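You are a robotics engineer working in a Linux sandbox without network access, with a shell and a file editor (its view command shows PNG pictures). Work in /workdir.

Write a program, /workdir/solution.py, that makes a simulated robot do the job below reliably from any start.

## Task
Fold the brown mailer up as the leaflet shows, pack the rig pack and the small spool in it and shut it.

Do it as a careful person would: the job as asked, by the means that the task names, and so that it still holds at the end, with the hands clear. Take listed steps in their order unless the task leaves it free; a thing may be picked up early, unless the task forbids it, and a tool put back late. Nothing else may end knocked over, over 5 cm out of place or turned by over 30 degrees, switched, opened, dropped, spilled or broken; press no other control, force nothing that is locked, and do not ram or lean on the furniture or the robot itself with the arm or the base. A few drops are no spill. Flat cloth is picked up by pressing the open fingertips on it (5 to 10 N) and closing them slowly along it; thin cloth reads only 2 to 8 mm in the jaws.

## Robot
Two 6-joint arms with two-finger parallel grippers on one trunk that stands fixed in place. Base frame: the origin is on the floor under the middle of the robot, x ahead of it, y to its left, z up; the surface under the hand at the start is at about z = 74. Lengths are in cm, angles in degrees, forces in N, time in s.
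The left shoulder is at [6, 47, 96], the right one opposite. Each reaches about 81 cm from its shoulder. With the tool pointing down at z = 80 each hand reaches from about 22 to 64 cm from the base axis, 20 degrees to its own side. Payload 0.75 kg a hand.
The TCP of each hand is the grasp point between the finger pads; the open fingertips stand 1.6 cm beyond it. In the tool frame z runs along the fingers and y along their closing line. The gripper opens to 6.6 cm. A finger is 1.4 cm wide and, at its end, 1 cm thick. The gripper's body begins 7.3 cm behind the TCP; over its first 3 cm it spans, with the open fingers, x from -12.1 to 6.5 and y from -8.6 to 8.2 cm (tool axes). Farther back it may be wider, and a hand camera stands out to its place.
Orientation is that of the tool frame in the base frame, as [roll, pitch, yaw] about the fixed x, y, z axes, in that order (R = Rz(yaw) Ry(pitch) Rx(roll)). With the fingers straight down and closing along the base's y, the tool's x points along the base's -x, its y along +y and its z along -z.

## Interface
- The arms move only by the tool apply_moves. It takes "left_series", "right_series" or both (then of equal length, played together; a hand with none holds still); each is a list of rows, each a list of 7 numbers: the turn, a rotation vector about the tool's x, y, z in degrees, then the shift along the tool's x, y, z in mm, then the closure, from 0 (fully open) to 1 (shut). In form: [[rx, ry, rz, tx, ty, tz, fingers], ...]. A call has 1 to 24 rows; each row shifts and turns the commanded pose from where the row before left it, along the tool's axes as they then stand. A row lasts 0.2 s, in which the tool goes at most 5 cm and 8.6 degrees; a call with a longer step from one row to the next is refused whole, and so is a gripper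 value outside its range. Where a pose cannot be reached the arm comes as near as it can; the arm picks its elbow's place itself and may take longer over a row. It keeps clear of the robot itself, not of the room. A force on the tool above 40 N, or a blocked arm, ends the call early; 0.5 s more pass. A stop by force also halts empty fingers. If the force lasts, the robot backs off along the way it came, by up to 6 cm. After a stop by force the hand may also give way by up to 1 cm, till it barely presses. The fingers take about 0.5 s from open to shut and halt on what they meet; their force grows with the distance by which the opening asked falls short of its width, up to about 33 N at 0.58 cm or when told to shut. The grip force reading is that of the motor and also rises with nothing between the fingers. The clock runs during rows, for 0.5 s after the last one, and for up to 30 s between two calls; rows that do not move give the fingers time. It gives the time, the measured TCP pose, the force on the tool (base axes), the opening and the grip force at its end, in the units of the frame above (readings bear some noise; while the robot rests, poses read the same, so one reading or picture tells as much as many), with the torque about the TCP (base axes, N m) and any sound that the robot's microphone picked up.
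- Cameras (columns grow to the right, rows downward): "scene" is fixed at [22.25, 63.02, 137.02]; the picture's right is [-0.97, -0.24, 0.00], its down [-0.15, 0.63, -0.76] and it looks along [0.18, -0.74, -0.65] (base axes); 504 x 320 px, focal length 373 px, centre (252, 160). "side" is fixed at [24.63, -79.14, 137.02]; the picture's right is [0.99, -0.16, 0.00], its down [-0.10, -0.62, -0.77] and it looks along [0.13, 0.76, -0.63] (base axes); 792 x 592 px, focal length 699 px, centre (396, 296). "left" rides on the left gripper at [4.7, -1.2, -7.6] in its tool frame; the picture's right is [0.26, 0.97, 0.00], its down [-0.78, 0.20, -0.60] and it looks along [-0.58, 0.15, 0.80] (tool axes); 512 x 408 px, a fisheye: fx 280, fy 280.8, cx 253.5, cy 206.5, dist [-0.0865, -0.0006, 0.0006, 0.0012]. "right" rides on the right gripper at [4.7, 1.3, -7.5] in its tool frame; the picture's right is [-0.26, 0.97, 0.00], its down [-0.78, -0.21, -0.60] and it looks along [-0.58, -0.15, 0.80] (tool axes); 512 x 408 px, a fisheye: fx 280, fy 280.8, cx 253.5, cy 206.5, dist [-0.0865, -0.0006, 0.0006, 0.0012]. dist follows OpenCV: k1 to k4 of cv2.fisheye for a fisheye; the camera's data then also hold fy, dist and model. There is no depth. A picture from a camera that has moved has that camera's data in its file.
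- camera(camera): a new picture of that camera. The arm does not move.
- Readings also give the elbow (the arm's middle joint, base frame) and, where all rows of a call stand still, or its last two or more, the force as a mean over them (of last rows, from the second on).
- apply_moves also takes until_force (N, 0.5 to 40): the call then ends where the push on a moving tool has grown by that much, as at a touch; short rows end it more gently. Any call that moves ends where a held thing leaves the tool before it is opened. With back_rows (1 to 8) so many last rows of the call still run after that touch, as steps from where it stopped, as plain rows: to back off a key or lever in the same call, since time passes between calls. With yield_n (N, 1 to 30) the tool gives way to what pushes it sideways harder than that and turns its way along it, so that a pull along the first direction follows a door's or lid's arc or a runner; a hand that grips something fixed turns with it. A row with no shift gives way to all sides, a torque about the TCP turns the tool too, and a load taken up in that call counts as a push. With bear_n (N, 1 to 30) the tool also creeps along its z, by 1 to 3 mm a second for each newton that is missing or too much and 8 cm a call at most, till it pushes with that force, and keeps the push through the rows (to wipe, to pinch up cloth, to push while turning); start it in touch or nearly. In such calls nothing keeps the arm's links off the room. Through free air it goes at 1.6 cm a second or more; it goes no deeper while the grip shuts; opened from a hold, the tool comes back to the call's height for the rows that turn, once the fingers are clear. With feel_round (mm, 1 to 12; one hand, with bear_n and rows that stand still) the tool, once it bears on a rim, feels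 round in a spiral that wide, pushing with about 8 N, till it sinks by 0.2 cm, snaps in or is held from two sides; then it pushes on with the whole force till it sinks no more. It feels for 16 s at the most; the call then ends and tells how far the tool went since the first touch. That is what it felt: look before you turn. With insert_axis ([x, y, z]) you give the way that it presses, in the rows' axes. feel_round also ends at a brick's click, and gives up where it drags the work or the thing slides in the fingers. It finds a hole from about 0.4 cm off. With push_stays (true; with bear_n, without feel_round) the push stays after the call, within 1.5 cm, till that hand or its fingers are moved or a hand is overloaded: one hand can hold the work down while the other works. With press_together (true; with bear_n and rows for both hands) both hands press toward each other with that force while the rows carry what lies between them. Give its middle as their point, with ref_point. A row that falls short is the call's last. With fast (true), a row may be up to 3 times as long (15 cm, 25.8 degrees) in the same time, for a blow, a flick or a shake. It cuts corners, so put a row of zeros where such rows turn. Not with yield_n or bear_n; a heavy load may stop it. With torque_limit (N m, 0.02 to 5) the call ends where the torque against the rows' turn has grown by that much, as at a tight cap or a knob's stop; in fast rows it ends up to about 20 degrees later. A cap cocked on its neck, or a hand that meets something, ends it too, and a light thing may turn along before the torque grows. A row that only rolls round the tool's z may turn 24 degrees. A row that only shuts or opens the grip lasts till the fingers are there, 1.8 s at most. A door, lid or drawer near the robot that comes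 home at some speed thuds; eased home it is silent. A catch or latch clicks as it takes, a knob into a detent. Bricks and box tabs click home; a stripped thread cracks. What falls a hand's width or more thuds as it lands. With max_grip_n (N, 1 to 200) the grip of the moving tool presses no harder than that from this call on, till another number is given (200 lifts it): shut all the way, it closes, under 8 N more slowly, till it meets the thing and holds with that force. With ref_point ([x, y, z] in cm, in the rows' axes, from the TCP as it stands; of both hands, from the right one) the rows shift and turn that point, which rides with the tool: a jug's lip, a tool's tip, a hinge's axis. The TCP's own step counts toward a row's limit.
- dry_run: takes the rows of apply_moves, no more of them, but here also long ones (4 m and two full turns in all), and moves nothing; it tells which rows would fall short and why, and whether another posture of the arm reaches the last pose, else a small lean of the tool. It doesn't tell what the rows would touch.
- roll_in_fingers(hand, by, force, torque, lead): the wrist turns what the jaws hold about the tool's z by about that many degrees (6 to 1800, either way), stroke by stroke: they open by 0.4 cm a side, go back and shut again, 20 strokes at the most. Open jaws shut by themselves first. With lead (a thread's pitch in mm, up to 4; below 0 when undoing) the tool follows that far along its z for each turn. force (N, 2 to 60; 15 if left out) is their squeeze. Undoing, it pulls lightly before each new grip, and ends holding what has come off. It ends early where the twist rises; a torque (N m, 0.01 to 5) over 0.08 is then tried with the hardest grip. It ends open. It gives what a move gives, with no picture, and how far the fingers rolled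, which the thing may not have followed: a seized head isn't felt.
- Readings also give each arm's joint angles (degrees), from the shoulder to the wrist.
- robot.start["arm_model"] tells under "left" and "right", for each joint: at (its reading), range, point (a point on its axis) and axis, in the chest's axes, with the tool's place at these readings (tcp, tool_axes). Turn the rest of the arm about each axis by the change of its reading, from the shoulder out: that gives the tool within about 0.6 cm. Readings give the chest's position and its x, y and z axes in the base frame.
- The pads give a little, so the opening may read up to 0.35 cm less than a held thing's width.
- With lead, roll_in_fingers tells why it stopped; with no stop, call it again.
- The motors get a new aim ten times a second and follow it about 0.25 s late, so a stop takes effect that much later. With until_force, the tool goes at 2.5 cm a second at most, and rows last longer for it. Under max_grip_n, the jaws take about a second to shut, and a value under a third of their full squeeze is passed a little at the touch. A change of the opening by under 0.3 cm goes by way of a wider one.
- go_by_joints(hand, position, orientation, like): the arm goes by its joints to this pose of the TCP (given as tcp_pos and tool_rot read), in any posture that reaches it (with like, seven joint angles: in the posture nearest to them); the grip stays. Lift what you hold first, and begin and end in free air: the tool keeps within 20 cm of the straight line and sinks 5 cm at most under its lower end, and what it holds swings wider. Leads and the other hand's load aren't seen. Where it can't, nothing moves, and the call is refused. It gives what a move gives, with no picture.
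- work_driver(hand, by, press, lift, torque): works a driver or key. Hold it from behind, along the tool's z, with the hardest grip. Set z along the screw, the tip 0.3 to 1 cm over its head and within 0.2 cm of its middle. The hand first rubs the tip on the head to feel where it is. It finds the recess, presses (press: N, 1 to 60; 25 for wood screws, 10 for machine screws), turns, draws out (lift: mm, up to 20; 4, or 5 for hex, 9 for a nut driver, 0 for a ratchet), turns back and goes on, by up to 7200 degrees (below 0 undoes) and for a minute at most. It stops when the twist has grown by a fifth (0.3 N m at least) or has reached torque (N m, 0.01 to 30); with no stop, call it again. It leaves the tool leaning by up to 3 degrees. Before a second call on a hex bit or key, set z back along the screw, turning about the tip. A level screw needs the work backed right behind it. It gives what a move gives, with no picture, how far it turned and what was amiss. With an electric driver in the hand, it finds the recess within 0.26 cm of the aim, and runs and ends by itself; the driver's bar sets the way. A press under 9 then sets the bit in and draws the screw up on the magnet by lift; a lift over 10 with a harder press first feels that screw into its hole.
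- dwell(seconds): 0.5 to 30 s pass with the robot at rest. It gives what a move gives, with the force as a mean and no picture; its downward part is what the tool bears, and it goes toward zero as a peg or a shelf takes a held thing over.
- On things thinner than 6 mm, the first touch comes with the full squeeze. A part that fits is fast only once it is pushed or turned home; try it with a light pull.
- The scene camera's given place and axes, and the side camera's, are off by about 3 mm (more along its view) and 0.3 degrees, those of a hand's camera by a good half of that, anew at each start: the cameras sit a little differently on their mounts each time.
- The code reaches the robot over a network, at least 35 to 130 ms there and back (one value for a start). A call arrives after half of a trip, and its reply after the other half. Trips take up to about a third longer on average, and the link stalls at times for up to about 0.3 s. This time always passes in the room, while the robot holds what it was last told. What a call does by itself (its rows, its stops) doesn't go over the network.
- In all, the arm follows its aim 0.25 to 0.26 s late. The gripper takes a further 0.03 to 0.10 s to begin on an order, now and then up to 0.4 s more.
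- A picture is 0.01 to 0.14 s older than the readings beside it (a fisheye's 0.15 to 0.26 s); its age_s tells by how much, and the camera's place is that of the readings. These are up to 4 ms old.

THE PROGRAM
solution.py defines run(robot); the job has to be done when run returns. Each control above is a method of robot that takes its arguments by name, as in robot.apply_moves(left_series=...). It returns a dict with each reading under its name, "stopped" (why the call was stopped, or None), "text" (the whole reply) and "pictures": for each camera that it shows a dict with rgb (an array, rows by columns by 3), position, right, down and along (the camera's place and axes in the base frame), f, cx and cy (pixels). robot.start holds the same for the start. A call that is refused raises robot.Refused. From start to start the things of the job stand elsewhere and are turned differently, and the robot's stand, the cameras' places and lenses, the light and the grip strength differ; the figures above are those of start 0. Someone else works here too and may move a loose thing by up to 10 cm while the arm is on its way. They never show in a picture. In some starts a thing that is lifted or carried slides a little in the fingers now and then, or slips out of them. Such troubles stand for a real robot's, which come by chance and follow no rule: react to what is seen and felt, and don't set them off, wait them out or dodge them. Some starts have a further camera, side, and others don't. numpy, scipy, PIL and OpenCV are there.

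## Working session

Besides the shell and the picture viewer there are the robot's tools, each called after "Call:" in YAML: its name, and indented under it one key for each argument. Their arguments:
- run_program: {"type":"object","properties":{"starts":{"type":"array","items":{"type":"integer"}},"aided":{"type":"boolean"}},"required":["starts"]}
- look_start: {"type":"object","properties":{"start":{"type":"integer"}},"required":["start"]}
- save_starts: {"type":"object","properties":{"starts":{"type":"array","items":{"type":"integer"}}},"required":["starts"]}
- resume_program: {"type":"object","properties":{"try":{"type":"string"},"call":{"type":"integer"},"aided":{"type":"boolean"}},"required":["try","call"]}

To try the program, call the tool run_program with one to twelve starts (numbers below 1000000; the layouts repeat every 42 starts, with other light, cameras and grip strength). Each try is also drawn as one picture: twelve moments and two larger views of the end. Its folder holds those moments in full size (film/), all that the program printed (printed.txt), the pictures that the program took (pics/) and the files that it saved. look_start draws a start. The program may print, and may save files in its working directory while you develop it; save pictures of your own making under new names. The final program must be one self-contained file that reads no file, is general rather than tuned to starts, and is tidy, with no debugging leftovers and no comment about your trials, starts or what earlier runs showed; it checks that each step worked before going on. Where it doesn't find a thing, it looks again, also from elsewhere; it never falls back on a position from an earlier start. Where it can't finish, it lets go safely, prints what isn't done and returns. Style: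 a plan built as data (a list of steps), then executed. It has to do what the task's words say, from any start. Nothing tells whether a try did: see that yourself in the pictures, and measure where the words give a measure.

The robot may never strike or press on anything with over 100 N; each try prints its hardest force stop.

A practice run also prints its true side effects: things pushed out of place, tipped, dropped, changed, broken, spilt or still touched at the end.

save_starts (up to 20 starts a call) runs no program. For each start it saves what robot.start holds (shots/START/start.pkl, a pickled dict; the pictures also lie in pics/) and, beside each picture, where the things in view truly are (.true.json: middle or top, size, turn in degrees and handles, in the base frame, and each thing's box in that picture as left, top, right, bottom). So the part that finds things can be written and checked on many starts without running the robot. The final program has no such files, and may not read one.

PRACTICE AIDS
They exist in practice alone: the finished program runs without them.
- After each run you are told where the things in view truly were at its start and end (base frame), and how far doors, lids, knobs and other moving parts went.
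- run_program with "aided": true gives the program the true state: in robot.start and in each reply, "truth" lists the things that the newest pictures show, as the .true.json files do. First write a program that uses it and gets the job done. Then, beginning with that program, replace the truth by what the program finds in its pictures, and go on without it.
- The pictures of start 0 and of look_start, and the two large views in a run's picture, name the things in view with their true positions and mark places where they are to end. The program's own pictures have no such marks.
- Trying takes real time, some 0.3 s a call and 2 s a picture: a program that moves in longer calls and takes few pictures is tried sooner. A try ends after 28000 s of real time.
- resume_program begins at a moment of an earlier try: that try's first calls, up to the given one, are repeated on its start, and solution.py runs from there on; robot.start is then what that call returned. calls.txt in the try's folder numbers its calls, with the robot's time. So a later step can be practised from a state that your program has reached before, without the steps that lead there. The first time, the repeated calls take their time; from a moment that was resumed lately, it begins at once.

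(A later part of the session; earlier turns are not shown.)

```bash
cd /workdir && sed -n 200,660p parts/5_job.py
```

```text
LOOKOUTS = [(38, -18, 96), (50, -8, 96), (32, 0, 98), (34, -34, 96)]


class Job(Hands):
    def __init__(self, robot):
        super().__init__(robot)
        self.round, self.attempt, self.pressed = 0, 0, False
        self.latched, self.seated, self.fetched, self.packed = set(), set(), set(), set()

    def overview(self, x=35, y=8):
        self.park(self.right)
        self.travel(self.left, self.left.posture(np.array([x, y, 100.]), frame(-EZ, EY)), OPEN)
        return [self.eyes.view(name) for name in self.eyes.fixed + ['left']]

    def find_again(self):
        try:
            self.look()
        except Stuck:
            self.overview()
            self.look()

    def survey(self):
        """Find the blank, learn the arms' and cameras' errors from it, and map the table."""
        eyes = self.eyes
        eyes.forget()
        views = (self.overview(30, 8 + 10 * (self.attempt - 1)) if self.attempt else
                 [eyes.view(name, picture) for name, picture in self.rig.robot.start['pictures'].items()])
        found = eyes.find_blank(views)
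        if not found.good:
            raise Stuck('the blank is not to be seen')
        self.box = found.box
        for view in views:
            eyes.sight(view, self.box)
        for arm in (self.right, self.left):
            self.park(self.other(arm))
            for sight in SIGHTS:
                self.travel(arm, self.sighting(arm, *sight), OPEN)
                views.append(eyes.view(arm.name))
                if eyes.sight(views[-1], self.box):
                    eyes.calibrate(self.box, [eyes.cameras[arm.name]])
            if sum(view.camera.arm is arm for view, _, _ in eyes.shots) < 5:
                raise Stuck(f'the {arm.name} camera does not agree with the others')
        self.box = blank = eyes.calibrate(self.box, list(eyes.cameras.values()))
        views += self.overview()
        eyes.settle(views)
        if eyes.find_blank(views[-1 - len(eyes.fixed):]).box.apart(blank) > 1.5:
            raise Stuck('the blank was moved')
        self.table = Table(views, blank)

    def sighting(self, arm, place, azimuth, tilt, spin):
        """A posture that looks at the blank from the arm's own side, as near as the arm gets."""
        sign, facing = MIRROR[arm.name], Box([*self.box.pose[:2], -90])
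        p = facing.at(sign * place[0], *place[1:])
        R = facing.tool(90 - sign * (90 + azimuth), tilt, spin)
        for back in range(0, 40, 2):
            q = arm.posture(p + back * unit((SHOULDER[arm.name] - p) * [.3, 1, 0]) + [max(30 - p[0], 0), 0, 0], R)
            if q is not None and leeway(q) > 8:
                return q
        raise Stuck('the blank is out of reach')

    def is_at(self, ideal, within):
        return self.box.apart(self.box.moved(self.station(ideal, self.box))) < within

    def drag(self):
        """Two pressing fingertips take the flat blank along, about two thirds as far as they go."""
        there = self.station(FOLDING, self.box)

        def part():
            off = there - self.box.pose
            return self.box.moved(self.box.pose + off * min(1, 10 / length(off[:2]), 20 / max(abs(off[2]), 1)))

        def plan(x, spin):
            box, goal = self.box, part()
            p, R = box.at(x, 0, CARD), box.tool(0, 0, spin)
            end = p + (goal.at(x, 0, CARD) - p) / .68
            return [[Way(p + 7 * EZ, R, OPEN), Way(p + .8 * EZ), Way(p, push=-10 * EZ, rows=2),
                     Way(end, turn(EZ * (goal.pose[2] - box.pose[2]) / .6) @ R, step=1.5),
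                     Way(end + .5 * EZ, push=NOTHING), Way(end + 9 * EZ)]]
        _, (ways,) = self.begin(self.left, plan, product((-1, -5, 3), (0, 180)))
        self.go(self.left, *ways)
        self.box = part()
        self.look()

    def ratchet(self, name, along):
        """One stroke that bends a flat panel further up; it springs back by more than half."""
        arm, angle = self.left, self.box[name]
        force, top = 11, 41 if name != 'front' else 31 if angle < 7 else 36
        plan = lambda spin, lean, *felt: straddle_ways(self.box, name, along, spin, lean, top, -2.5, *felt)
        key, (down, _, _, _) = self.begin(arm, plan, product((0, 180), (0, 15) if name != 'front' else (0,)), [name])
        self.go(arm, *down)
        press = self.rig.bear(arm, 18)
        self.go(arm, *plan(*key, press)[1], squeeze=force)
        _, _, lift, leave = plan(*key, press, arm.width)
        self.box = self.box.folded(**{name: angle + 10})
        self.maybe(**{name: (0, 56)})
        self.go(arm, *lift, squeeze=force, sliding=True)
        self.go(arm, *leave, squeeze=force, sliding=True)
        self.look()

    def pinch(self, arm, name, at, keys, route, first=0, slack=.9, but=(), push=None):
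        """Pinch a panel and lead the mailer along a route. A key tells the azimuth from which the hand
        comes and how far from there the edge is; first is the panel's turn as the fingers shut."""
        def plan(azimuth, depth, sign):
            start = self.box.folded(**{name: self.box[name] + first})
            states = [start] + start.toward(*route(start))
            return (*pinch_ways(self.box, start, name, np.array(at), depth, azimuth, sign, slack),
                    [Way(*state.pinch(name, at, azimuth, sign), box=state) for state in states[::3] + states[-1:]])
        (azimuth, _, sign), (fork, shut, lead) = self.begin(
            arm, plan, [(*key, sign) for key in keys for sign in (1, -1)], [name, *but])
        self.go(arm, *fork, free=True)
        self.grips[arm] = Grip(name, partial(Box.pinch, name=name, at=at, azimuth=azimuth, sign=sign), back=5 if 'ear' in name else 7)
        self.go(arm, *shut, sliding=True)
        if not self.holds(name):
            raise Stuck(f'the {arm.name} hand missed the {name}')
        self.box = lead[0].box
        if push:
            self.lead(arm, *route(self.box), push=push)
            self.look()

    def carry(self):
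        """Slide the blank to its place by the raised ear."""
        there = self.station(FOLDING, self.box)

        def route(box):
            up = box.folded(back_earL=88)
            return [up.folded(lift=.5), up.moved(there).folded(lift=.5), up.moved(there).folded(back_earL=52)]
        self.pinch(self.left, 'back_earL', (-11.1, 7.7), [(180, 2.2), (200, 2.3), (160, 2.3)], route, 15)
        self.maybe(back_earL=(18, 60))
        self.lead(self.left, *route(self.box))
        self.let_go(self.left)
        self.box = self.box.folded(back_earL=46)
        self.look()

    def push(self, arm, name, plan, keys, seconds, rest, but=(), **also):
        """Push a panel over, give its crease time to set, and let it spring back."""
        _, (over, back) = self.begin(arm, plan, keys, [name, *but], 1.2)
        before, self.box = self.box, self.box.folded(**{name: rest}, **also)
        near = {other: (self.box[other] - 14, self.box[other] + 14) for other in [*also, *over[0].shun] if self.box[other] > 0}
        self.maybe(**{name: sorted((before[name], rest * 1.15))}, **near)
        self.go(arm, *over, sliding=True)
        self.wait(seconds)
        self.go(arm, *back, sliding=True)
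        self.look()

    def crease_front(self):
        """The right hand presses the right flap on the table while the left folds the front wall far over.
        The nearer the two are to one line, the less the blank turns away."""
        def plan(x, tilt, spin):
            R = self.box.tool(0, tilt, spin)
            p = self.box.at(x, 2.5, CARD + lowest(R))
            return [[Way(p + 6 * EZ, R, 0), Way(p + .8 * EZ), Way(p, push=-18 * EZ, rows=3)]]
        keys = ranked((11.5, 13, 15, 17.5, 19.7), (45, 35, 52), (0, 180, 270))
        _, (ways,) = self.begin(self.right, plan, keys, enough=.9)
        self.go(self.right, *ways)
        self.grips[self.right] = Grip('flap', None, 0)
        self.rig.bear(self.right, 20)
        self.push(self.left, 'front', lambda *key: front_ways(self.box, 6.8, *key, 157, 88), ranked((19, 14, 9, 4), SPINS, (0, 15), cost=.45), 6, 88,
                  front_earL=-14, front_earR=-14)
        self.park(self.right)

    def raise_back(self):
        """Roll the back wall far over by its ear, then slide the mailer to its next place."""
        self.park(self.right)
        rolled = dict(back=80, back_earL=0)
        there = self.station(BOXING, self.box.folded(**rolled))

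        def route(box):
            up = box.moved([39, np.clip(box.pose[1], 17, 22), -67]).folded(back=95, back_earL=0)
            roll = [up, up.folded(back=136, back_earL=-17), up] if box['back'] < 55 else []
            light = (roll or [box])[-1].folded(**rolled, lift=.7)
            return roll + [light, light.moved(there), light.moved(there).folded(lift=0)]
        keys = [(180 - slope, 2.2) for slope in (22, 28, 36)]
        self.pinch(self.left, 'back_earL', (-10.9, 8.6), keys, route, max(58 - self.box['back_earL'] - self.box['back'], 0), .7)
        states = route(self.box)
        self.maybe(*(dict(back=angle, back_earL=max(44 - angle, 3)) for angle in range(0, 85, 14)))
        if len(states) > 3:
            self.lead(self.left, *states[:2])
            self.wait(5)
        self.lead(self.left, *states[-4:])
        self.let_go(self.left)
        self.box = self.box.folded(back=73, back_earL=5)
        self.look()

    def hold_back(self):
        """The right hand pinches the back wall from its right end, sets it upright and presses it down."""
        keys = [(slope, 6 / cosd(slope)) for slope in (26, 30, 33, 36)]
        self.pinch(self.right, 'back', (7.2, 8.6), keys, lambda box: [box.folded(back=90)], slack=1.5,
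                   but=['back_earR', 'lid', 'wingR'], push=16)

    def recline(self):
        """Bend the lid back out of the way. Its wing may catch behind the right hand till that lets go."""
        _, (over, back) = self.begin(self.left, lambda *key: recline_ways(self.box, *key, -84),
                                     product((270, 235), SPINS), ['tuck'])
        self.box = self.box.folded(lid=-78, wingR=38)
        self.maybe(*(dict(lid=lid, wingR=-.4 * lid) for lid in range(-63, 1, 14)))
        self.grips[self.right].after = dict(lid=-46, wingR=22)
        self.go(self.left, *over)
        self.wait(2)
        self.go(self.left, *back)
        self.look()

    def fold_ear(self, name):
        sign, back = SIDE[name[-1]], name.startswith('back')

        def plan(lean, spin):
            def axes(angle):
                part = np.clip((angle - 15) / 55, 0, 1) if back else 1
                return self.box.tool(90 - sign * (90 + lean[0] * part), 48 + (lean[1] - 48) * part, spin)
            point = (sign * 11.8, 6.6) if back else (sign * 11.7, -6.6)
            return push_ways(self.box, name, point, 156 + 2 * self.attempt, 80, axes, [twin])
        twin = ('front_ear' if back else 'back_ear') + name[-1]
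        leans = [(35, 40), (35, 25), (0, 35), (70, 35), (70, 25)] if back else [(15, 38), (30, 38), (0, 38), (35, 27), (60, 30)]
        keys, sagged = ranked(leans, SPINS), dict(front=78) if name == 'front_earL' else {}
        if sign > 0:
            self.present(self.right, plan, keys, [name], self.tipped())
        self.push(self.hand(name[-1]), name, plan, keys, 3, 86, **sagged)

    def right_front(self):
        """Set the front wall upright."""
        self.push(self.left, 'front', lambda spin: front_ways(self.box, -3.5, 4, spin, 0, 97, 82), product(SPINS), 1, 88)

    def close_left(self):
        """The right hand raises the mailer so that the left gets under the flap and rolls it over."""
        key, (scoop, lift, roll) = self.begin(self.left, lambda *key: side_ways('L', *key, self.box, self.box, 9),
                                              product((-.4, -1.1), (180, 0), (8, 0, 14)), side_angles('L'))
        level = self.box
        self.maybe(*side_outcomes('L'))
        self.lead(self.right, level.folded(tip=-5, lift=1.05) if level['outerL'] < 30 else level)
        self.go(self.left, *scoop)
        self.lead(self.right, level, push=16)
        self.go(self.left, *lift, *roll)
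        self.latch(self.left, 'L', *key)

    def close_right(self):
        """The left hand sets the tipped mailer down while the right raises the flap, and then makes way."""
        left, right = self.left, self.right
        there = self.station(CLOSING, self.box.folded(tip=0, lift=0, **side_angles('R', 90, 90, 90)))
        plan = lambda *key: side_ways('R', *key, self.box, self.box.moved(there).folded(tip=0, lift=0), -10)
        keys = list(product((-.4,), (180, 0), (14, 8, 20, 0, -10)))
        self.present(right, plan, keys, side_angles('R'), self.tipped())
        key, (scoop, lift, roll) = self.begin(right, plan, keys, side_angles('R'))
        self.maybe(*side_outcomes('R'))
        self.go(right, *scoop)
        held = [Way(*self.grips[left].pose(way.box), step=9) for way in lift]
        self.rig.play({right: right.path(lift, 20), left: left.path(held, 20)})
        self.box = lift[-1].box
        self.let_go(left)
        self.go(left, Way(left.pose(left.want)[0] + 1.5 * EZ - 7 * self.box.R[:, 0]))
        self.go(right, *roll)
        self.latch(right, 'R', *key)

    def latch(self, arm, side, along, spin, lean):
        """Squeeze the double wall and rock the hand, now hard, now lightly, till the tab drops into its slot."""
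        box, clicks = self.box, self.rig.clicks
        p, upright = astride(box, side, along, spin, lean)
        self.box = box.folded(**side_outcomes(side)[0], front=87, back=90)
        self.go(arm, Way(p, upright, 0, rows=2), Way(rows=2))
        for gap, push, tilts in ROCKING:
            self.go(arm, *[Way(p, box.tool(90 + 90 * SIDE[side], tilt, spin, lean), gap, -push * EZ, 3) for tilt in tilts],
                    sliding=True)
            if self.rig.clicks > clicks:
                self.latched.add(side)
                break
        self.go(arm, Way(p, upright, push=NOTHING, rows=2), Way(gap=3, rows=3), Way(p + 7.5 * EZ), sliding=True)
        self.look()

    def latch_again(self, side):
        key = self.over_wall(self.hand(side), side)
        self.maybe(*side_outcomes(side))
        self.latch(self.hand(side), side, *key)

    def seat(self, side):
        """Press a side wall's top strip, so that its tab goes all the way into the base."""
        arm, clicks = self.hand(side), self.rig.clicks
        if self.box['outer' + side] < 75:
            raise Stuck('the side has sprung open')

        def plan(*key):
            p, R = astride(self.box, side, *key, 1.05, 6.15)
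            return [[Way(p + 2.5 * EZ, R, 0), Way(p + .5 * EZ), Way(p, push=-(28 + 3 * self.attempt) * EZ, rows=4), Way(rows=3),
                     Way(p + .3 * EZ, push=NOTHING, rows=2), Way(p + 5 * EZ)]]
        _, (ways,) = self.begin(arm, plan, product((-.4,), (180, 0), (8, 14, 0, 20)))
        self.box = self.box.folded(**side_angles(side, 90, 93, 86))
        self.maybe(*side_outcomes(side)[1:3], *[side_angles(side, 90, 66, 112)] * (side not in self.latched))
        self.go(arm, *ways)
        self.look()
        clicked = side in self.latched or self.rig.clicks > clicks
        if self.box['outer' + side] > 82 and (clicked or self.attempt and self.box['top' + side] > 84):
            self.seated.add(side)
            self.settled.update(side_outcomes(side)[0], **side_angles(side, 90, 91, 88))
        if len(self.seated) == 2:
            self.settled.update(front=87, back=90)

    def over_wall(self, arm, side, *states):
        """Set the open fingers astride a side wall, in a way that allows for these states."""
        def plan(*key):
            p, R = astride(self.box, side, *key)
            return [[Way(p + 7.5 * EZ, R, 3.4), Way(p)],
                    [Way(*astride(state, side, *key), 1, box=state) for state in self.box.toward(*states)[::3]]]
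        self.park(self.other(arm))
        key, (ways, _) = self.begin(arm, plan, product((-1,), (180, 0), (14, 7, 0, -7)),
                                    [*side_angles(side), 'front_ear' + side, 'back_ear' + side], 3)
        self.go(arm, *ways)
        return key

    def tipped(self):
        """States with the right end in the air, those that suit the right arm best first."""
        ranked = sorted(product((0, -2, 3), (0, 2, 4, 7), (0, -12, 12), (0, 2, 4)),
                        key=lambda change: length(np.multiply(change, [1, 1, .25, .8])))
        return [self.box.moved(np.add(TIPPED, change[:3])).folded(tip=10, lift=change[3]) for change in ranked]

    def tip_up(self):
        """Raise the mailer's right end by its left wall."""
        key = self.over_wall(self.left, 'L', self.box.folded(tip=10), self.tipped()[0], self.box.moved(CLOSING))
        self.grips[self.left] = Grip('wall', lambda box: astride(box, 'L', *key), 3, 6.5)
        self.go(self.left, Way(gap=0, rows=4))
        self.lead(self.left, self.box.folded(tip=10))

    def spot(self, item):
        """Where an item lies, if a camera sees it now."""
        places = (item.spot(self.eyes.view(name)) for name in ['right'] + self.eyes.fixed)
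        return next((place for place in places if place is not None and
                     (item.name in self.fetched or not self.box.contains(place[:3]))), None)

    def find_item(self, item):
        for lookout in [None] + LOOKOUTS:
            if lookout:
                self.travel(self.right, self.right.posture(np.array(lookout), hand_axes(270, 15, 90)), OPEN)
            place = self.spot(item)
            if place is not None:
                return place
        raise Stuck(f'the {item.name} is not to be seen')

    def pack(self, item):
        self.park(self.left)
        place = self.find_item(item)
        if not self.box.contains(place[:3]):
            self.fetch(item, place)
            place = self.find_item(item)
        if self.box.contains(place[:3]):
            self.packed.add(item.name)

    def fetch(self, item, place):
        """Pick an item up and lay it in the mailer."""
        arm, slot = self.right, item.slot
        plan = lambda *key: pack_ways(self.box, item, place, slot, *key)
        for _ in range(4):
            keys = ranked((20, 28), range(0, 360, 20) if item.round else (place[3], place[3] + 180), (270, 90),
                          (0, 8, -8, 15, -15, 21, -21, 27, -27, 33, -33))
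            gate, grasp, *key = self.approach(arm, plan, keys, ['boards'], 1)
            before, place = place, self.spot(item)
            if place is None:
                raise Stuck(f'the {item.name} is not where it was')
            twist = 0 if item.round else wrap(2 * (place[3] - grasp)) / 2
            if length(place[:2] - before[:2]) < 1.5 and abs(twist) < 10:
                break
        else:
            raise Stuck(f'the {item.name} does not stay in its place')
        key = gate, grasp + twist, *key
        self.go(arm, *plan(*key)[0], free=True)
        self.go(arm, Way(gap=0, rows=4))
        if abs(arm.width - item.width) > .6:
            raise Stuck(f'the hand missed the {item.name}')
        self.fetched.add(item.name)
        self.go(arm, *[replace(way, gap=0) for way in plan(*key)[1]])
        self.look()
        slot -= self.off_middle(item) @ self.box.R[:, 0]
        _, _, enter, leave = plan(*key)
        self.go(arm, *[replace(way, gap=0) for way in enter])
        self.go(arm, *leave)

    def off_middle(self, item):
        """How far an item sits from its proper place in the right hand."""
        p, R = self.right.pose(self.right.q)
        middle = p + held_middle(R)
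        seen = item.spot(self.eyes.view('right'), middle[2] - THICK / 2)
        return NOTHING if seen is None or length(seen[:3] - middle) > 2.5 else seen[:3] - middle

    def hold_lid(self):
        """The left hand pinches the lid across the flat wing, sets it upright and slides the mailer to its last place."""
        there = self.station(SHUTTING, self.box.folded(lid=0))
        route = lambda box: [box.folded(lid=0, wingL=0), box.folded(lid=0, wingL=0).moved(there)]
        keys = [(180 - slope, 7.3 / cosd(slope)) for slope in (4, 10, 18)]
        self.pinch(self.left, 'lid', (-5.3, 17.8), keys, route, slack=3, but=['wingL', 'tuck'])
        self.maybe(dict(lid=-45))
        self.lead(self.left, *route(self.box))
        self.look()

    def reopen(self):
        """The right hand presses the right wall down while the left takes the lid by its tuck flap and bends it back."""
        def plan(tilt, spin):
            R = self.box.tool(0, tilt, spin)
            p = self.box.at(8.2, -3.8, 6.1 + lowest(R))
            return [[Way(p + 2 * EZ + 3 * self.box.R[:, 0], R, 0), Way(p + .8 * EZ), Way(p, push=-16 * EZ, rows=3)]]
        self.park(self.left)
        _, (ways,) = self.begin(self.right, plan, ranked((22, 30, 40), (90, 270, 0, 180)), ['wingR'])
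        self.go(self.right, *ways)
        self.grips[self.right] = Grip('strip', None, 0, 4)
        keys = [(170, 2.5), (155, 2.4), (140, 2.2), (125, 2.1)]
        self.pinch(self.left, 'tuck', (-4.6, 24.2), keys, lambda box: [box.folded(lid=-34)], slack=1.1)
        self.lead(self.left, self.box.folded(lid=-34))
        self.wait(2)
        self.lead(self.left, self.box.folded(lid=0))
        self.let_go(self.right)

    def clasp_lid(self):
        """The right hand folds its wing on to the lid and takes the lid over by it."""
        def plan(*key):
            leaning = [on_wing(self.box.folded(lid=lid), 'R', *key, angle) for lid, angle in ((9, 178), (LEAN, 178), (LEAN, 100))]
            return wing_ways(self.box, 'R', *key, 178)[0], leaning
        key, (over, _) = self.begin(self.right, plan, product((10, 4, 18), (1, -1)), ['wingR', 'lid', 'tuck'])
        self.maybe(wingR=(0, 105))
        self.go(self.right, *over, Way(gap=0, rows=3), sliding=True)
        self.go(self.right, Way(gap=.4, rows=3), Way(gap=0, rows=3), sliding=True)
        pose = lambda box: attrgetter('p', 'R')(on_wing(box, 'R', *key, 178, 0))
        self.grips[self.right] = Grip('wing', pose, after=dict(wingR=102), leave=lambda box: wing_ways(box, 'R', *key, 178)[1])
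        self.box = self.box.folded(wingR=178)
        self.let_go(self.left)
        self.look()
        if self.box['wingR'] < 120:
            raise Stuck('the right wing got away')

    def fold_wing(self):
        top = 162 + 5 * self.attempt
        self.push(self.left, 'wingL', lambda *key: wing_ways(self.box, 'L', *key, top), product((10, 4, 18), (1, -1)), 3, 93,
                  but=['lid', 'tuck'])

    def tuck_in(self):
        """The left hand clamps the tuck flap, takes the lid over from the right one and shuts it."""
        self.lead(self.right, self.box.folded(lid=LEAN))
        _, (curl, down, home, leave) = self.begin(self.left, lambda *key: shut_ways(self.box, *key),
                                                  product((90, 270), (0, 12, -12)), ['tuck', 'lid', 'wingR'])
        self.go(self.left, *curl, sliding=True)
        self.let_go(self.right)
        self.maybe(*(dict(lid=lid, tuck=64) for lid in (0, 15, 32, 49)), dict(lid=49, tuck=36), dict(lid=73, tuck=100))
        self.box = self.box.folded(lid=88, tuck=90)
        self.go(self.left, *down, sliding=True)
        self.go(self.left, *home, sliding=True)
        self.wait(4)
        self.go(self.left, *leave, sliding=True)
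        self.look()

    def press_lid(self):
        def plan(spin):
            p, R = self.box.at(0, -3.3, 6.25), self.box.tool(0, 0, spin)
            return [[Way(p + 6 * EZ, R, 0), Way(p + 2.4 * EZ), Way(p, step=.5), Way(push=-(12 + 5 * self.attempt) * EZ, rows=5),
                     Way(rows=3), Way(p + .4 * EZ, push=NOTHING, rows=2), Way(p + 8 * EZ)]]
        _, (ways,) = self.begin(self.left, plan, product((0, 90, 180, 270)), ['lid', 'tuck'])
        self.box = self.box.folded(lid=90, tuck=90)
        self.maybe(dict(lid=49, tuck=68), lid=(62, 90))
        self.go(self.left, *ways[:-2])
        self.wait(4)
        self.go(self.left, *ways[-2:])
        self.pressed = True
        self.look()
```

```bash
cd /workdir && cat parts/4_moves.py && sed -n 140,347p parts/1_base.py
```

```text
# ---------------------------------------------------------------- getting there

def ranked(first, *others, cost=.2):
    """Keys, each with the room that it must gain to be taken: the later in the first list, the more."""
    return {(choice, *rest): cost * rank for rank, choice in enumerate(first) for rest in product(*others)}


@dataclass
class Grip:
    """A hold on the mailer, with the hand's pose for any state of it."""
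    name: str
    pose: callable
    gap: float = 2.8
    back: float = 7
    after: dict = field(default_factory=dict)       # the angles that hinges spring to when the hold ends
    leave: callable = None                          # the ways by which it ends, where opening the hand won't do


class Hands:
    """Keeps track of the mailer, picks the variant of a move that leaves most room, and gets there."""

    def __init__(self, robot):
        self.rig = Rig(robot)
        self.eyes = Eyes(self.rig)
        self.left, self.right = self.rig.arms['left'], self.rig.arms['right']
        self.go, self.wait = self.rig.go, self.rig.wait
        self.box, self.others, self.table, self.grips = Box((38, 15, -90)), [], None, {}
        self.settled = {}       # the angles of hinges that are fast

    def hand(self, side):
        return self.left if side == 'L' else self.right

    def other(self, arm):
        return self.right if arm is self.left else self.left

    def obstacle(self, arm):
        return cKDTree(hand_points(*arm.pose(arm.want), arm.gap)[::2]), cKDTree(forearm_points(arm, arm.want))

    def room(self, arm, q, way, obstacle, but=()):
        """The least distance from the arm to anything, and to what. Card that cuts the hand counts as less than none."""
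        (p, R), box, gap = arm.pose(q), way.box or self.box, way.gap
        hand, whole, forearm = hand_points(p, R, gap, way.touch), hand_points(p, R, gap), forearm_points(arm, q)
        as_read = hand_points(*arm.pose(q, np.zeros(12)), gap) if off_stand(whole) < 4 else whole
        card = min(box.distance(hand, but), box.distance(whole, set(PANELS) - set(way.shun)) if way.shun else 9)
        apart = min(tree.query(points, distance_upper_bound=14)[0].min() - 1.5 - 3.5 * (i + j)
                    for i, tree in enumerate(obstacle) for j, points in enumerate((hand[::2], forearm)))
        return min((min(card, 3 * card - .8), 'the mailer'), (apart, 'the other arm'),
                   ((hand if way.touch > 2 else whole)[:, 2].min() - TABLE, 'the table'),
                   (min(off_stand(whole), off_stand(as_read)), 'the stand'),
                   (self.table.room(hand if 'boards' in but else whole) if self.table else 9, 'the things around'))

    @staticmethod
    def postures(arm, ways, flip):
        out = [None]
        for way in ways:
            q = arm.posture(way.p, way.R, out[-1])
            if q is None:
                return None
            out.append(flipped(q + arm.errors[:6]) - arm.errors[:6] if flip and len(out) == 1 else q)
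        return np.array(out[1:])

    def choose(self, arm, plan, keys, but=(), enough=1.5):
        """The room that the best variant leaves, what limits it, its key, and its first way and posture."""
        obstacle, variants = self.obstacle(self.other(arm)), []
        for key, cost in keys.items() if isinstance(keys, dict) else product(keys, [0]):
            ways = list(arm.filled(sum(plan(*key), [])))
            for Q in (self.postures(arm, ways, flip) for flip in (False, True)):
                if Q is not None and leeway(Q) > 0:
                    variants.append((min(leeway(Q) / 5, enough), cost + abs(Q[0] - arm.want)[3:].sum() / 2000, key, ways, Q))
        score, best = -99, (-99, 'the joints', None, None, None)
        for bound, cost, key, ways, Q in sorted(variants, key=lambda variant: variant[1] - variant[0]):
            least = bound, 'the joints'
            for way, q in zip(ways, Q):
                if least[0] - cost <= score:
                    break
                least = min(least, self.room(arm, q, way, obstacle, but))
            if least[0] - cost > score:
                score, best = least[0] - cost, (*least, key, ways[0], Q[0])
        return best

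    def approach(self, arm, plan, keys, but=(), enough=1.5):
        room, limit, key, way, q = self.choose(arm, plan, keys, but, enough)
        if room < -.4:
            raise Stuck(f'the {arm.name} arm has no room for {limit}')
        self.travel(arm, q, way.gap)
        return key

    def begin(self, arm, plan, keys, but=(), enough=1.5):
        """Go to the start of a move and look again. Gives its key and its parts, planned from that look."""
        keys = keys if isinstance(keys, dict) else list(keys)
        self.let_go(arm)
        for _ in range(3):
            before, key = self.box, self.approach(arm, plan, keys, but, enough)
            self.look()
            if self.box.apart(before) < 2:
                return key, plan(*key)
        raise Stuck('the mailer does not stay in its place')

    def travel(self, arm, q, gap=None):
        """Go to a posture, over the mailer as high as need be."""
        gap = arm.gap if gap is None else gap
        obstacle, routes = self.obstacle(self.other(arm)), []
        room = lambda posture, opening: self.room(arm, posture, Way(gap=opening, touch=-1), obstacle)[0]
        ends = (arm.want, room(arm.want, arm.gap)), (q, room(q, gap))
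        wanted = lambda posture: min(2, *(there - .3 + abs(posture - end).max() / 10 for end, there in ends))
        for rise in (0, 4, 9, 15, 22, 30):
            stops = [arm.want, arm.higher(arm.want, rise), arm.higher(q, rise), q]
            legs = [np.linspace(a, b, int(max(abs(b - a) * [2, 2, 2, 1, 1, 1]) / 7) + 2)[1:]
                    for a, b in zip(stops, stops[1:])]
            routes.append((min(room(posture, opening) - wanted(posture)
                               for leg, opening in zip(legs, (arm.gap, max(gap, arm.gap), gap)) for posture in leg), legs))
            if routes[-1][0] >= 0:
                break
        slack, legs = max(routes, key=lambda route: route[0])
        if slack < -1.5:
            raise Stuck(f'the {arm.name} arm finds no free way')
        if (np.vstack(legs)[:, 4] * np.sign(arm.want[4])).min() < 15:
            for leg in legs:
                self.hop(arm, leg[-1])
            legs = [], [q], [q]
        rows = [(posture, opening, NOTHING) for leg, opening in zip(legs, (arm.gap, gap, gap)) for posture in leg]
        self.rig.play({arm: rows}, free=not arm.adrift)
        if arm.adrift:
            self.hop(arm, arm.higher(q, 1))
            self.rig.play({arm: rows[-1:] * 2})

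    def hop(self, arm, q, splits=2):
        if abs(q - arm.want).max() < .1:
            return
        try:
            self.rig.jump(arm, q)
        except self.rig.robot.Refused:
            if not splits:
                raise Stuck(f'the {arm.name} arm cannot change its posture') from None
            self.hop(arm, (arm.want + q) / 2, splits - 1)
            self.hop(arm, q, splits - 1)

    def park(self, arm):
        self.let_go(arm)
        q = arm.posture(np.array([41, -MIRROR[arm.name] * 40, 102.]), frame(-EZ, EY))
        if abs(q - arm.want).max() > 1:
            self.travel(arm, q)

    def holds(self, name):
        return any(grip.name == name and .05 < arm.width < 1.6 for arm, grip in self.grips.items())

    def lead(self, arm, *states, push=None, bearing=0):
        """Take the held mailer through these states, bearing down on the way and with a push at the end."""
        self.go(arm, *[Way(*self.grips[arm].pose(state), push=-bearing * EZ) for state in self.box.toward(*states)],
                *[Way(push=-push * EZ, rows=2)] if push else [])
        self.box = states[-1]

    def present(self, arm, plan, keys, but, states):
        """The other hand brings the mailer to the first of the states in which this one has room for a move."""
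        holder, best = self.other(arm), (-99, self.box)
        box, want = self.box, holder.want
        for state in states:
            q = holder.posture(*self.grips[holder].pose(state), want)
            room = -99 if q is None else min(leeway(q) / 5, self.table.room_to_lie(state.rim()) - .3)
            if room > best[0]:
                self.box, holder.want = state, q
                best = max(best, (min(room, self.choose(arm, plan, keys, but, .8)[0]), state), key=lambda pair: pair[0])
                self.box, holder.want = box, want
            if best[0] > .6:
                break
        state = best[1]
        if box.apart(state) + abs(state['lift'] - box['lift']) > 1:
            self.park(arm)
            self.lead(holder, box.folded(lift=max(state['lift'], box['lift'])), state)

    def let_go(self, arm):
        """Set down and release what the hand holds, and draw it back."""
        if arm not in self.grips:
            return
        grip = self.grips[arm]
        if self.holds(grip.name) and abs(self.box['tip']) > 2:
            self.lead(arm, self.box.folded(lift=0, tip=0, rock=0))
        del self.grips[arm]
        self.others += [{name: self.box[name]} for name in grip.after]
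        self.box = self.box.folded(lift=0, tip=0, rock=0, **grip.after)
        p, R = arm.pose(arm.want)
        ways = grip.leave(self.box) if grip.leave else [Way(gap=grip.gap, rows=3), Way(p - grip.back * R[:, 2])]
        self.go(arm, Way(push=NOTHING, rows=2), *ways, sliding=True)

    def back_off(self, arm):
        """After a move that failed: ease the hand off, open it a little and draw it back."""
        if arm in self.grips:
            return self.let_go(arm)
        p, R = arm.pose(arm.want)
        if self.box.distance(hand_points(p, R, arm.width)) < 2 or p[2] < TABLE + 4:
            gap = min(arm.width + 1.2, OPEN) if arm.width > .15 else 0
            self.go(arm, Way(p + .6 * EZ, push=NOTHING, rows=2), Way(gap=gap, rows=3), sliding=True)
            self.go(arm, Way(p + 7 * unit(EZ - R[:, 2])), sliding=True)

    def cameras_near(self):
        arms = [arm for arm in (self.left, self.right) if length(arm.pose(arm.q)[0] - self.box.at(0, 4, 4)) < 36]
        return self.eyes.fixed + [arm.name for arm in arms]

    def maybe(self, *others, **ranges):
        """Tell the next look what else a move may come to: other sets of angles, or a hinge anywhere in a range."""
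        self.others = [*others] + [{name: angle} for name, (low, high) in ranges.items()
                                   for angle in np.arange(low, high + 1, 14)]

    def look(self):
        """Fit the mailer to new pictures."""
        box = self.box.folded(**self.settled)
        others = [box.folded(**angles) for angles in self.others if max(abs(box[name] - angles[name]) for name in angles) > 7]
        doubt = {'x': 1, 'y': 1, 'yaw': 3, **{name: 3 for name in HINGES if box[name]},
                 **{name: 8 for angles in self.others for name in angles}}
        self.box, self.others = self.observe([box] + others, doubt), []

    def observe(self, states, doubt):
        views = [self.eyes.view(name) for name in self.cameras_near()]
        found = self.eyes.track(states, views, doubt)
        if not found.good:
            raise Stuck('the mailer is not where it should be')
        return found.box

    def station(self, ideal, *states):
        """The pose nearest to the ideal one at which the mailer, in these states, is clear of everything."""
        rims = np.vstack([state.moved(NOTHING).rim() for state in states])
        shifts = np.array(list(product(np.arange(-8, 8.1), np.arange(-8, 12.1), np.arange(-20, 21, 4))))
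        costs, best = length(shifts * [1, .8, .2]), (np.inf, None)
        for cost, pose in sorted(zip(costs, shifts + ideal), key=lambda pair: pair[0]):
            if cost > best[0]:
                break
            room = self.table.room_to_lie(rims @ turn(EZ * pose[2]).T + [*pose[:2], 0])
            best = min(best, (cost + 6 * max(1.5 - room, 0), pose), key=lambda pair: pair[0])
        return best[1]

    """Degrees left to a joint's limit, a stretched elbow or a straight wrist."""
    Q = np.atleast_2d(postures)
    return min((Q - LOWEST).min(), (HIGHEST - Q).min(), Q[:, 2].min() - 18, abs(Q[:, 4]).min() - 10) - 2


@dataclass
class Way:
    """A pose of the fingertips to go through. What is left out stays as it was."""
    p: np.ndarray = None
    R: np.ndarray = None
    gap: float = None
    push: np.ndarray = None
    rows: int = 1
    step: float = 3.
    box: 'Box' = None       # the mailer as it will be by then
    touch: float = 6.5      # so much of the fingers may touch it
    shun: tuple = ()        # but not these panels


class Arm:
    """One arm: what it reads, what it was told, and how it strays from both."""
    DOUBT = np.array([2, 1, 1, 4, 4, 4, .7, .7, .7, .18, .18, .18])

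    def __init__(self, name, reply):
        self.name = name
        self.errors = np.zeros(12)          # of the joints, the shoulder's place and the camera's
        self.read(reply)
        self.aim, self.want = self.read_pose, self.q
        self.gap, self.push, self.squeeze = OPEN, NOTHING, 200
        self.adrift = False                 # after a stop the commanded pose is only roughly known
        self.last_way = np.zeros(6)         # the direction in which each joint last moved
        self.extra_lag, self.samples = np.zeros((2, 6)), np.ones((2, 6))

    def read(self, reply):
        angles = Rotation.from_euler('xyz', reply[self.name + '_tool_rot'], degrees=True)
        self.read_pose = np.array(reply[self.name + '_tcp_pos']), angles.as_matrix()
        self.width = reply[self.name + '_grip_width']
        self.force = np.array(reply[self.name + '_ft_force'])
        self.q = np.delete(reply[self.name + '_joint angles'], 2)
        finer = joints_for(self.name, *self.read_pose, self.q)
        if finer is not None and abs(finer - self.q).max() < .3:
            self.q = finer

    def pose(self, q, errors=None):
        """The true fingertip place and tool axes at the read joint angles q."""
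        errors = self.errors if errors is None else errors
        p, R = tool_pose(self.name, q + errors[:6])
        return p + errors[6:9] + TIP * R[:, 2], R

    def posture(self, p, R, near=None):
        near = None if near is None else near + self.errors[:6]
        q = joints_for(self.name, p - self.errors[6:9] - TIP * R[:, 2], R, near)
        return None if q is None else q - self.errors[:6]

    def higher(self, q, rise):
        """The same wrist angles with the wrist higher, drawn in where the arm would be stretched."""
        _, points, R = chain(self.name, q)
        wrist = points[3] - points[0]
        if rise == 0 or wrist[2] > 34:
            return q
        wrist[2] = min(wrist[2] + rise, 34)
        wrist[:2] *= min(1, np.sqrt(57**2 - wrist[2]**2) / length(wrist[:2]))
        return np.r_[joints_for(self.name, wrist + points[0] + HAND * R[:, 2], R)[:3], q[3:]]

    def filled(self, ways):
        last = Way(*self.pose(self.want), self.gap, self.push)
        for way in ways:
            kept = {key: getattr(last, key) for key in ('p', 'R', 'gap', 'push') if getattr(way, key) is None}
            last = replace(way, **kept)
            yield last

    def path(self, ways, swing=6.):
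        """Rows of (joint angles, opening, push) along straight lines through the ways."""
        (p, R), q, push, rows = self.pose(self.want), self.want, self.push, []
        for way in self.filled(ways):
            vector = turn_of(R.T @ way.R)
            n = int(np.ceil(max(way.rows, length(way.p - p) / way.step, length(vector) / swing) - 1e-6))
            for part in np.arange(1, n + 1) / n:
                q = self.posture(p + (way.p - p) * part, R @ turn(vector * part), q)
                if q is None or (q < LOWEST + 1).any() or (q > HIGHEST - 1).any():
                    raise Stuck(f'the {self.name} arm does not reach')
                rows.append((q, way.gap, push + (way.push - push) * part))
            p, R, push = way.p, way.R, way.push
        return rows

    def commands(self, path):
        """Joint commands that make up for the soft joints' sag and friction and give the push."""
        at, way, out = self.q, self.last_way, []
        for q, _, push in path:
            moves = abs(q - at) > .08
            way, at = np.where(moves, np.sign(q - at), way), np.where(moves, q, at)
            axes, points, R = chain(self.name, q)
            torque = lambda place, force: (axes * np.cross(place - points, force)).sum(1) / 100
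            masses = [(1, .79, points[1] + .69 * (points[2] - points[1])),
                      (2, .74, points[2] + .62 * (points[3] - points[2])), (5, .75, points[3] + R @ [-.5, 0, 8.5])]
            weight = sum(torque(place, -9.81 * kg * EZ) * (np.arange(6) <= link) for link, kg, place in masses)
            sag = np.array([0, .15, .35, 0, 0, 0]) + weight * [0, .17, 0, .7, .5, 0]
            friction = np.array([.17, .55 + .08 * abs(weight[1]), .45, .22, .22, .22])
            lead = way * max(0, 1 - length(push) / 8)
            lag = sag - lead * friction + self.extra_lag[0] * (1 + lead) / 2 + self.extra_lag[1] * (1 - lead) / 2
            out.append((q - lag + torque(points[3] + HAND * R[:, 2], push) / STIFFNESS, way))
        return out

    def learn(self, before):
        """After a move through free air: note how far each joint stayed behind."""
        miss = self.q - self.want
        for j in np.flatnonzero(((self.want - before) * self.last_way > .4) & (abs(miss) < 2)):
            side = int(self.last_way[j] < 0)
            self.samples[side, j] += 1
            self.extra_lag[side, j] += miss[j] * max(.25, 1 / self.samples[side, j])


class Rig:
    """Turns paths into calls of the robot."""

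    def __init__(self, robot):
        self.robot = robot
        self.arms = {name: Arm(name, robot.start) for name in SHOULDER}
        self.clicks = 0

    def listen(self, reply):
        self.clicks += len(re.findall('heard.*click', reply['text']))
        return reply

    def take(self, reply):
        for arm in self.arms.values():
            arm.read(reply)
        return self.listen(reply)

    def picture(self, camera):
        return self.listen(self.robot.camera(camera=camera))['pictures'][camera]

    def wait(self, seconds):
        self.take(self.robot.dwell(seconds=seconds))

    def jump(self, arm, q):
        """Go by the joints; this also makes the commanded pose known again after a stop."""
        p, R = tool_pose(arm.name, q)
        angles = Rotation.from_matrix(R).as_euler('xyz', degrees=True)
        reply = self.take(self.robot.go_by_joints(hand=arm.name, position=p.tolist(), orientation=angles.tolist(),
                                                  like=np.insert(q, 2, 0).tolist()))
        arm.aim, arm.want, arm.last_way, arm.push, arm.adrift = (p, R), q, np.zeros(6), NOTHING, False
        if reply['stopped'] or abs(arm.q - q).max() > 12:
            self.give_up([arm], reply['stopped'] or 'the arm took another posture')

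    def give_up(self, arms, why):
        for arm in arms:
            arm.aim, arm.want, arm.push, arm.adrift = arm.read_pose, arm.q, NOTHING, True
        raise Stuck(why)

    def play(self, paths, squeeze=200, free=False, sliding=False):
        """Play the arms' paths together. With sliding, card may slip from between the fingers."""
        count = max(map(len, paths.values()))
        paths = {arm: path + path[-1:] * (count - len(path)) for arm, path in paths.items()}
        commands = {arm: arm.commands(path) for arm, path in paths.items()}
        rows, marks = self.rows(paths, commands)
        for first in range(0, len(marks), ROWS):
            series = {arm.name + '_series': rows[arm][first:first + ROWS] for arm in paths}
            limit = {'max_grip_n': squeeze} if any(arm.squeeze != squeeze for arm in paths) else {}
            reply = self.take(self.robot.apply_moves(**series, **limit))
            stopped = reply['stopped'] or ('out of reach' in reply['text'] and 'a row fell short')
            row = re.search(r'row (\d+)', reply['text']) if stopped else None
            i, aims = marks[min(first + (int(row[1]) if row else ROWS), len(marks)) - 1]
            slid = stopped and sliding and 'left the tool' in stopped
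            for arm, path in paths.items():
                arm.squeeze = squeeze
                if slid:
                    self.jump(arm, commands[arm][i][0])
                else:
                    arm.aim = aims[arm]
                (arm.want, arm.gap, arm.push), arm.last_way = path[i], commands[arm][i][1]
            if slid:
                eased = {arm: [(arm.want, arm.gap + .3, arm.push)] + path[i + 1:] for arm, path in paths.items()}
                return self.play(eased, squeeze, free, sliding)
            if stopped:
                self.give_up(paths, stopped)
        if free and count > 4:
            for arm, path in paths.items():
                arm.learn(path[-4][0])

    @staticmethod
    def rows(paths, commands):
        """The robot's rows, and for each the index in the paths and the commanded poses after it."""
        rows, marks, aims = {arm: [] for arm in paths}, [], {arm: arm.aim for arm in paths}
        for i in range(len(next(iter(paths.values())))):
            goals = {arm: tool_pose(arm.name, commands[arm][i][0]) for arm in paths}
            size = max(max(length(p - aims[arm][0]) / 4.9, length(turn_of(aims[arm][1].T @ R)) / 8.5)
                       for arm, (p, R) in goals.items())
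            for left in range(int(size) + 1, 0, -1):
                for arm, (p, R) in list(aims.items()):
                    vector, shift = turn_of(R.T @ goals[arm][1]) / left, (goals[arm][0] - p) / left
                    closure = np.clip(1 - paths[arm][i][1] / OPEN, 0, 1)
                    rows[arm].append(np.r_[vector, R.T @ shift * 10, closure].tolist())
                    aims[arm] = p + shift, R @ turn(vector)
                marks.append((i, dict(aims)))
        return rows, marks

    def go(self, arm, *ways, **how):
        self.play({arm: arm.path(ways)}, **how)

    def bear(self, arm, force):
        """Add what the joints' friction took from a downward push. Gives the push that is now asked."""
        missing = min(force - arm.force[2], 11)
        if missing > 1:
            self.go(arm, Way(push=arm.push - missing * EZ, rows=2))
        return -arm.push[2]
```

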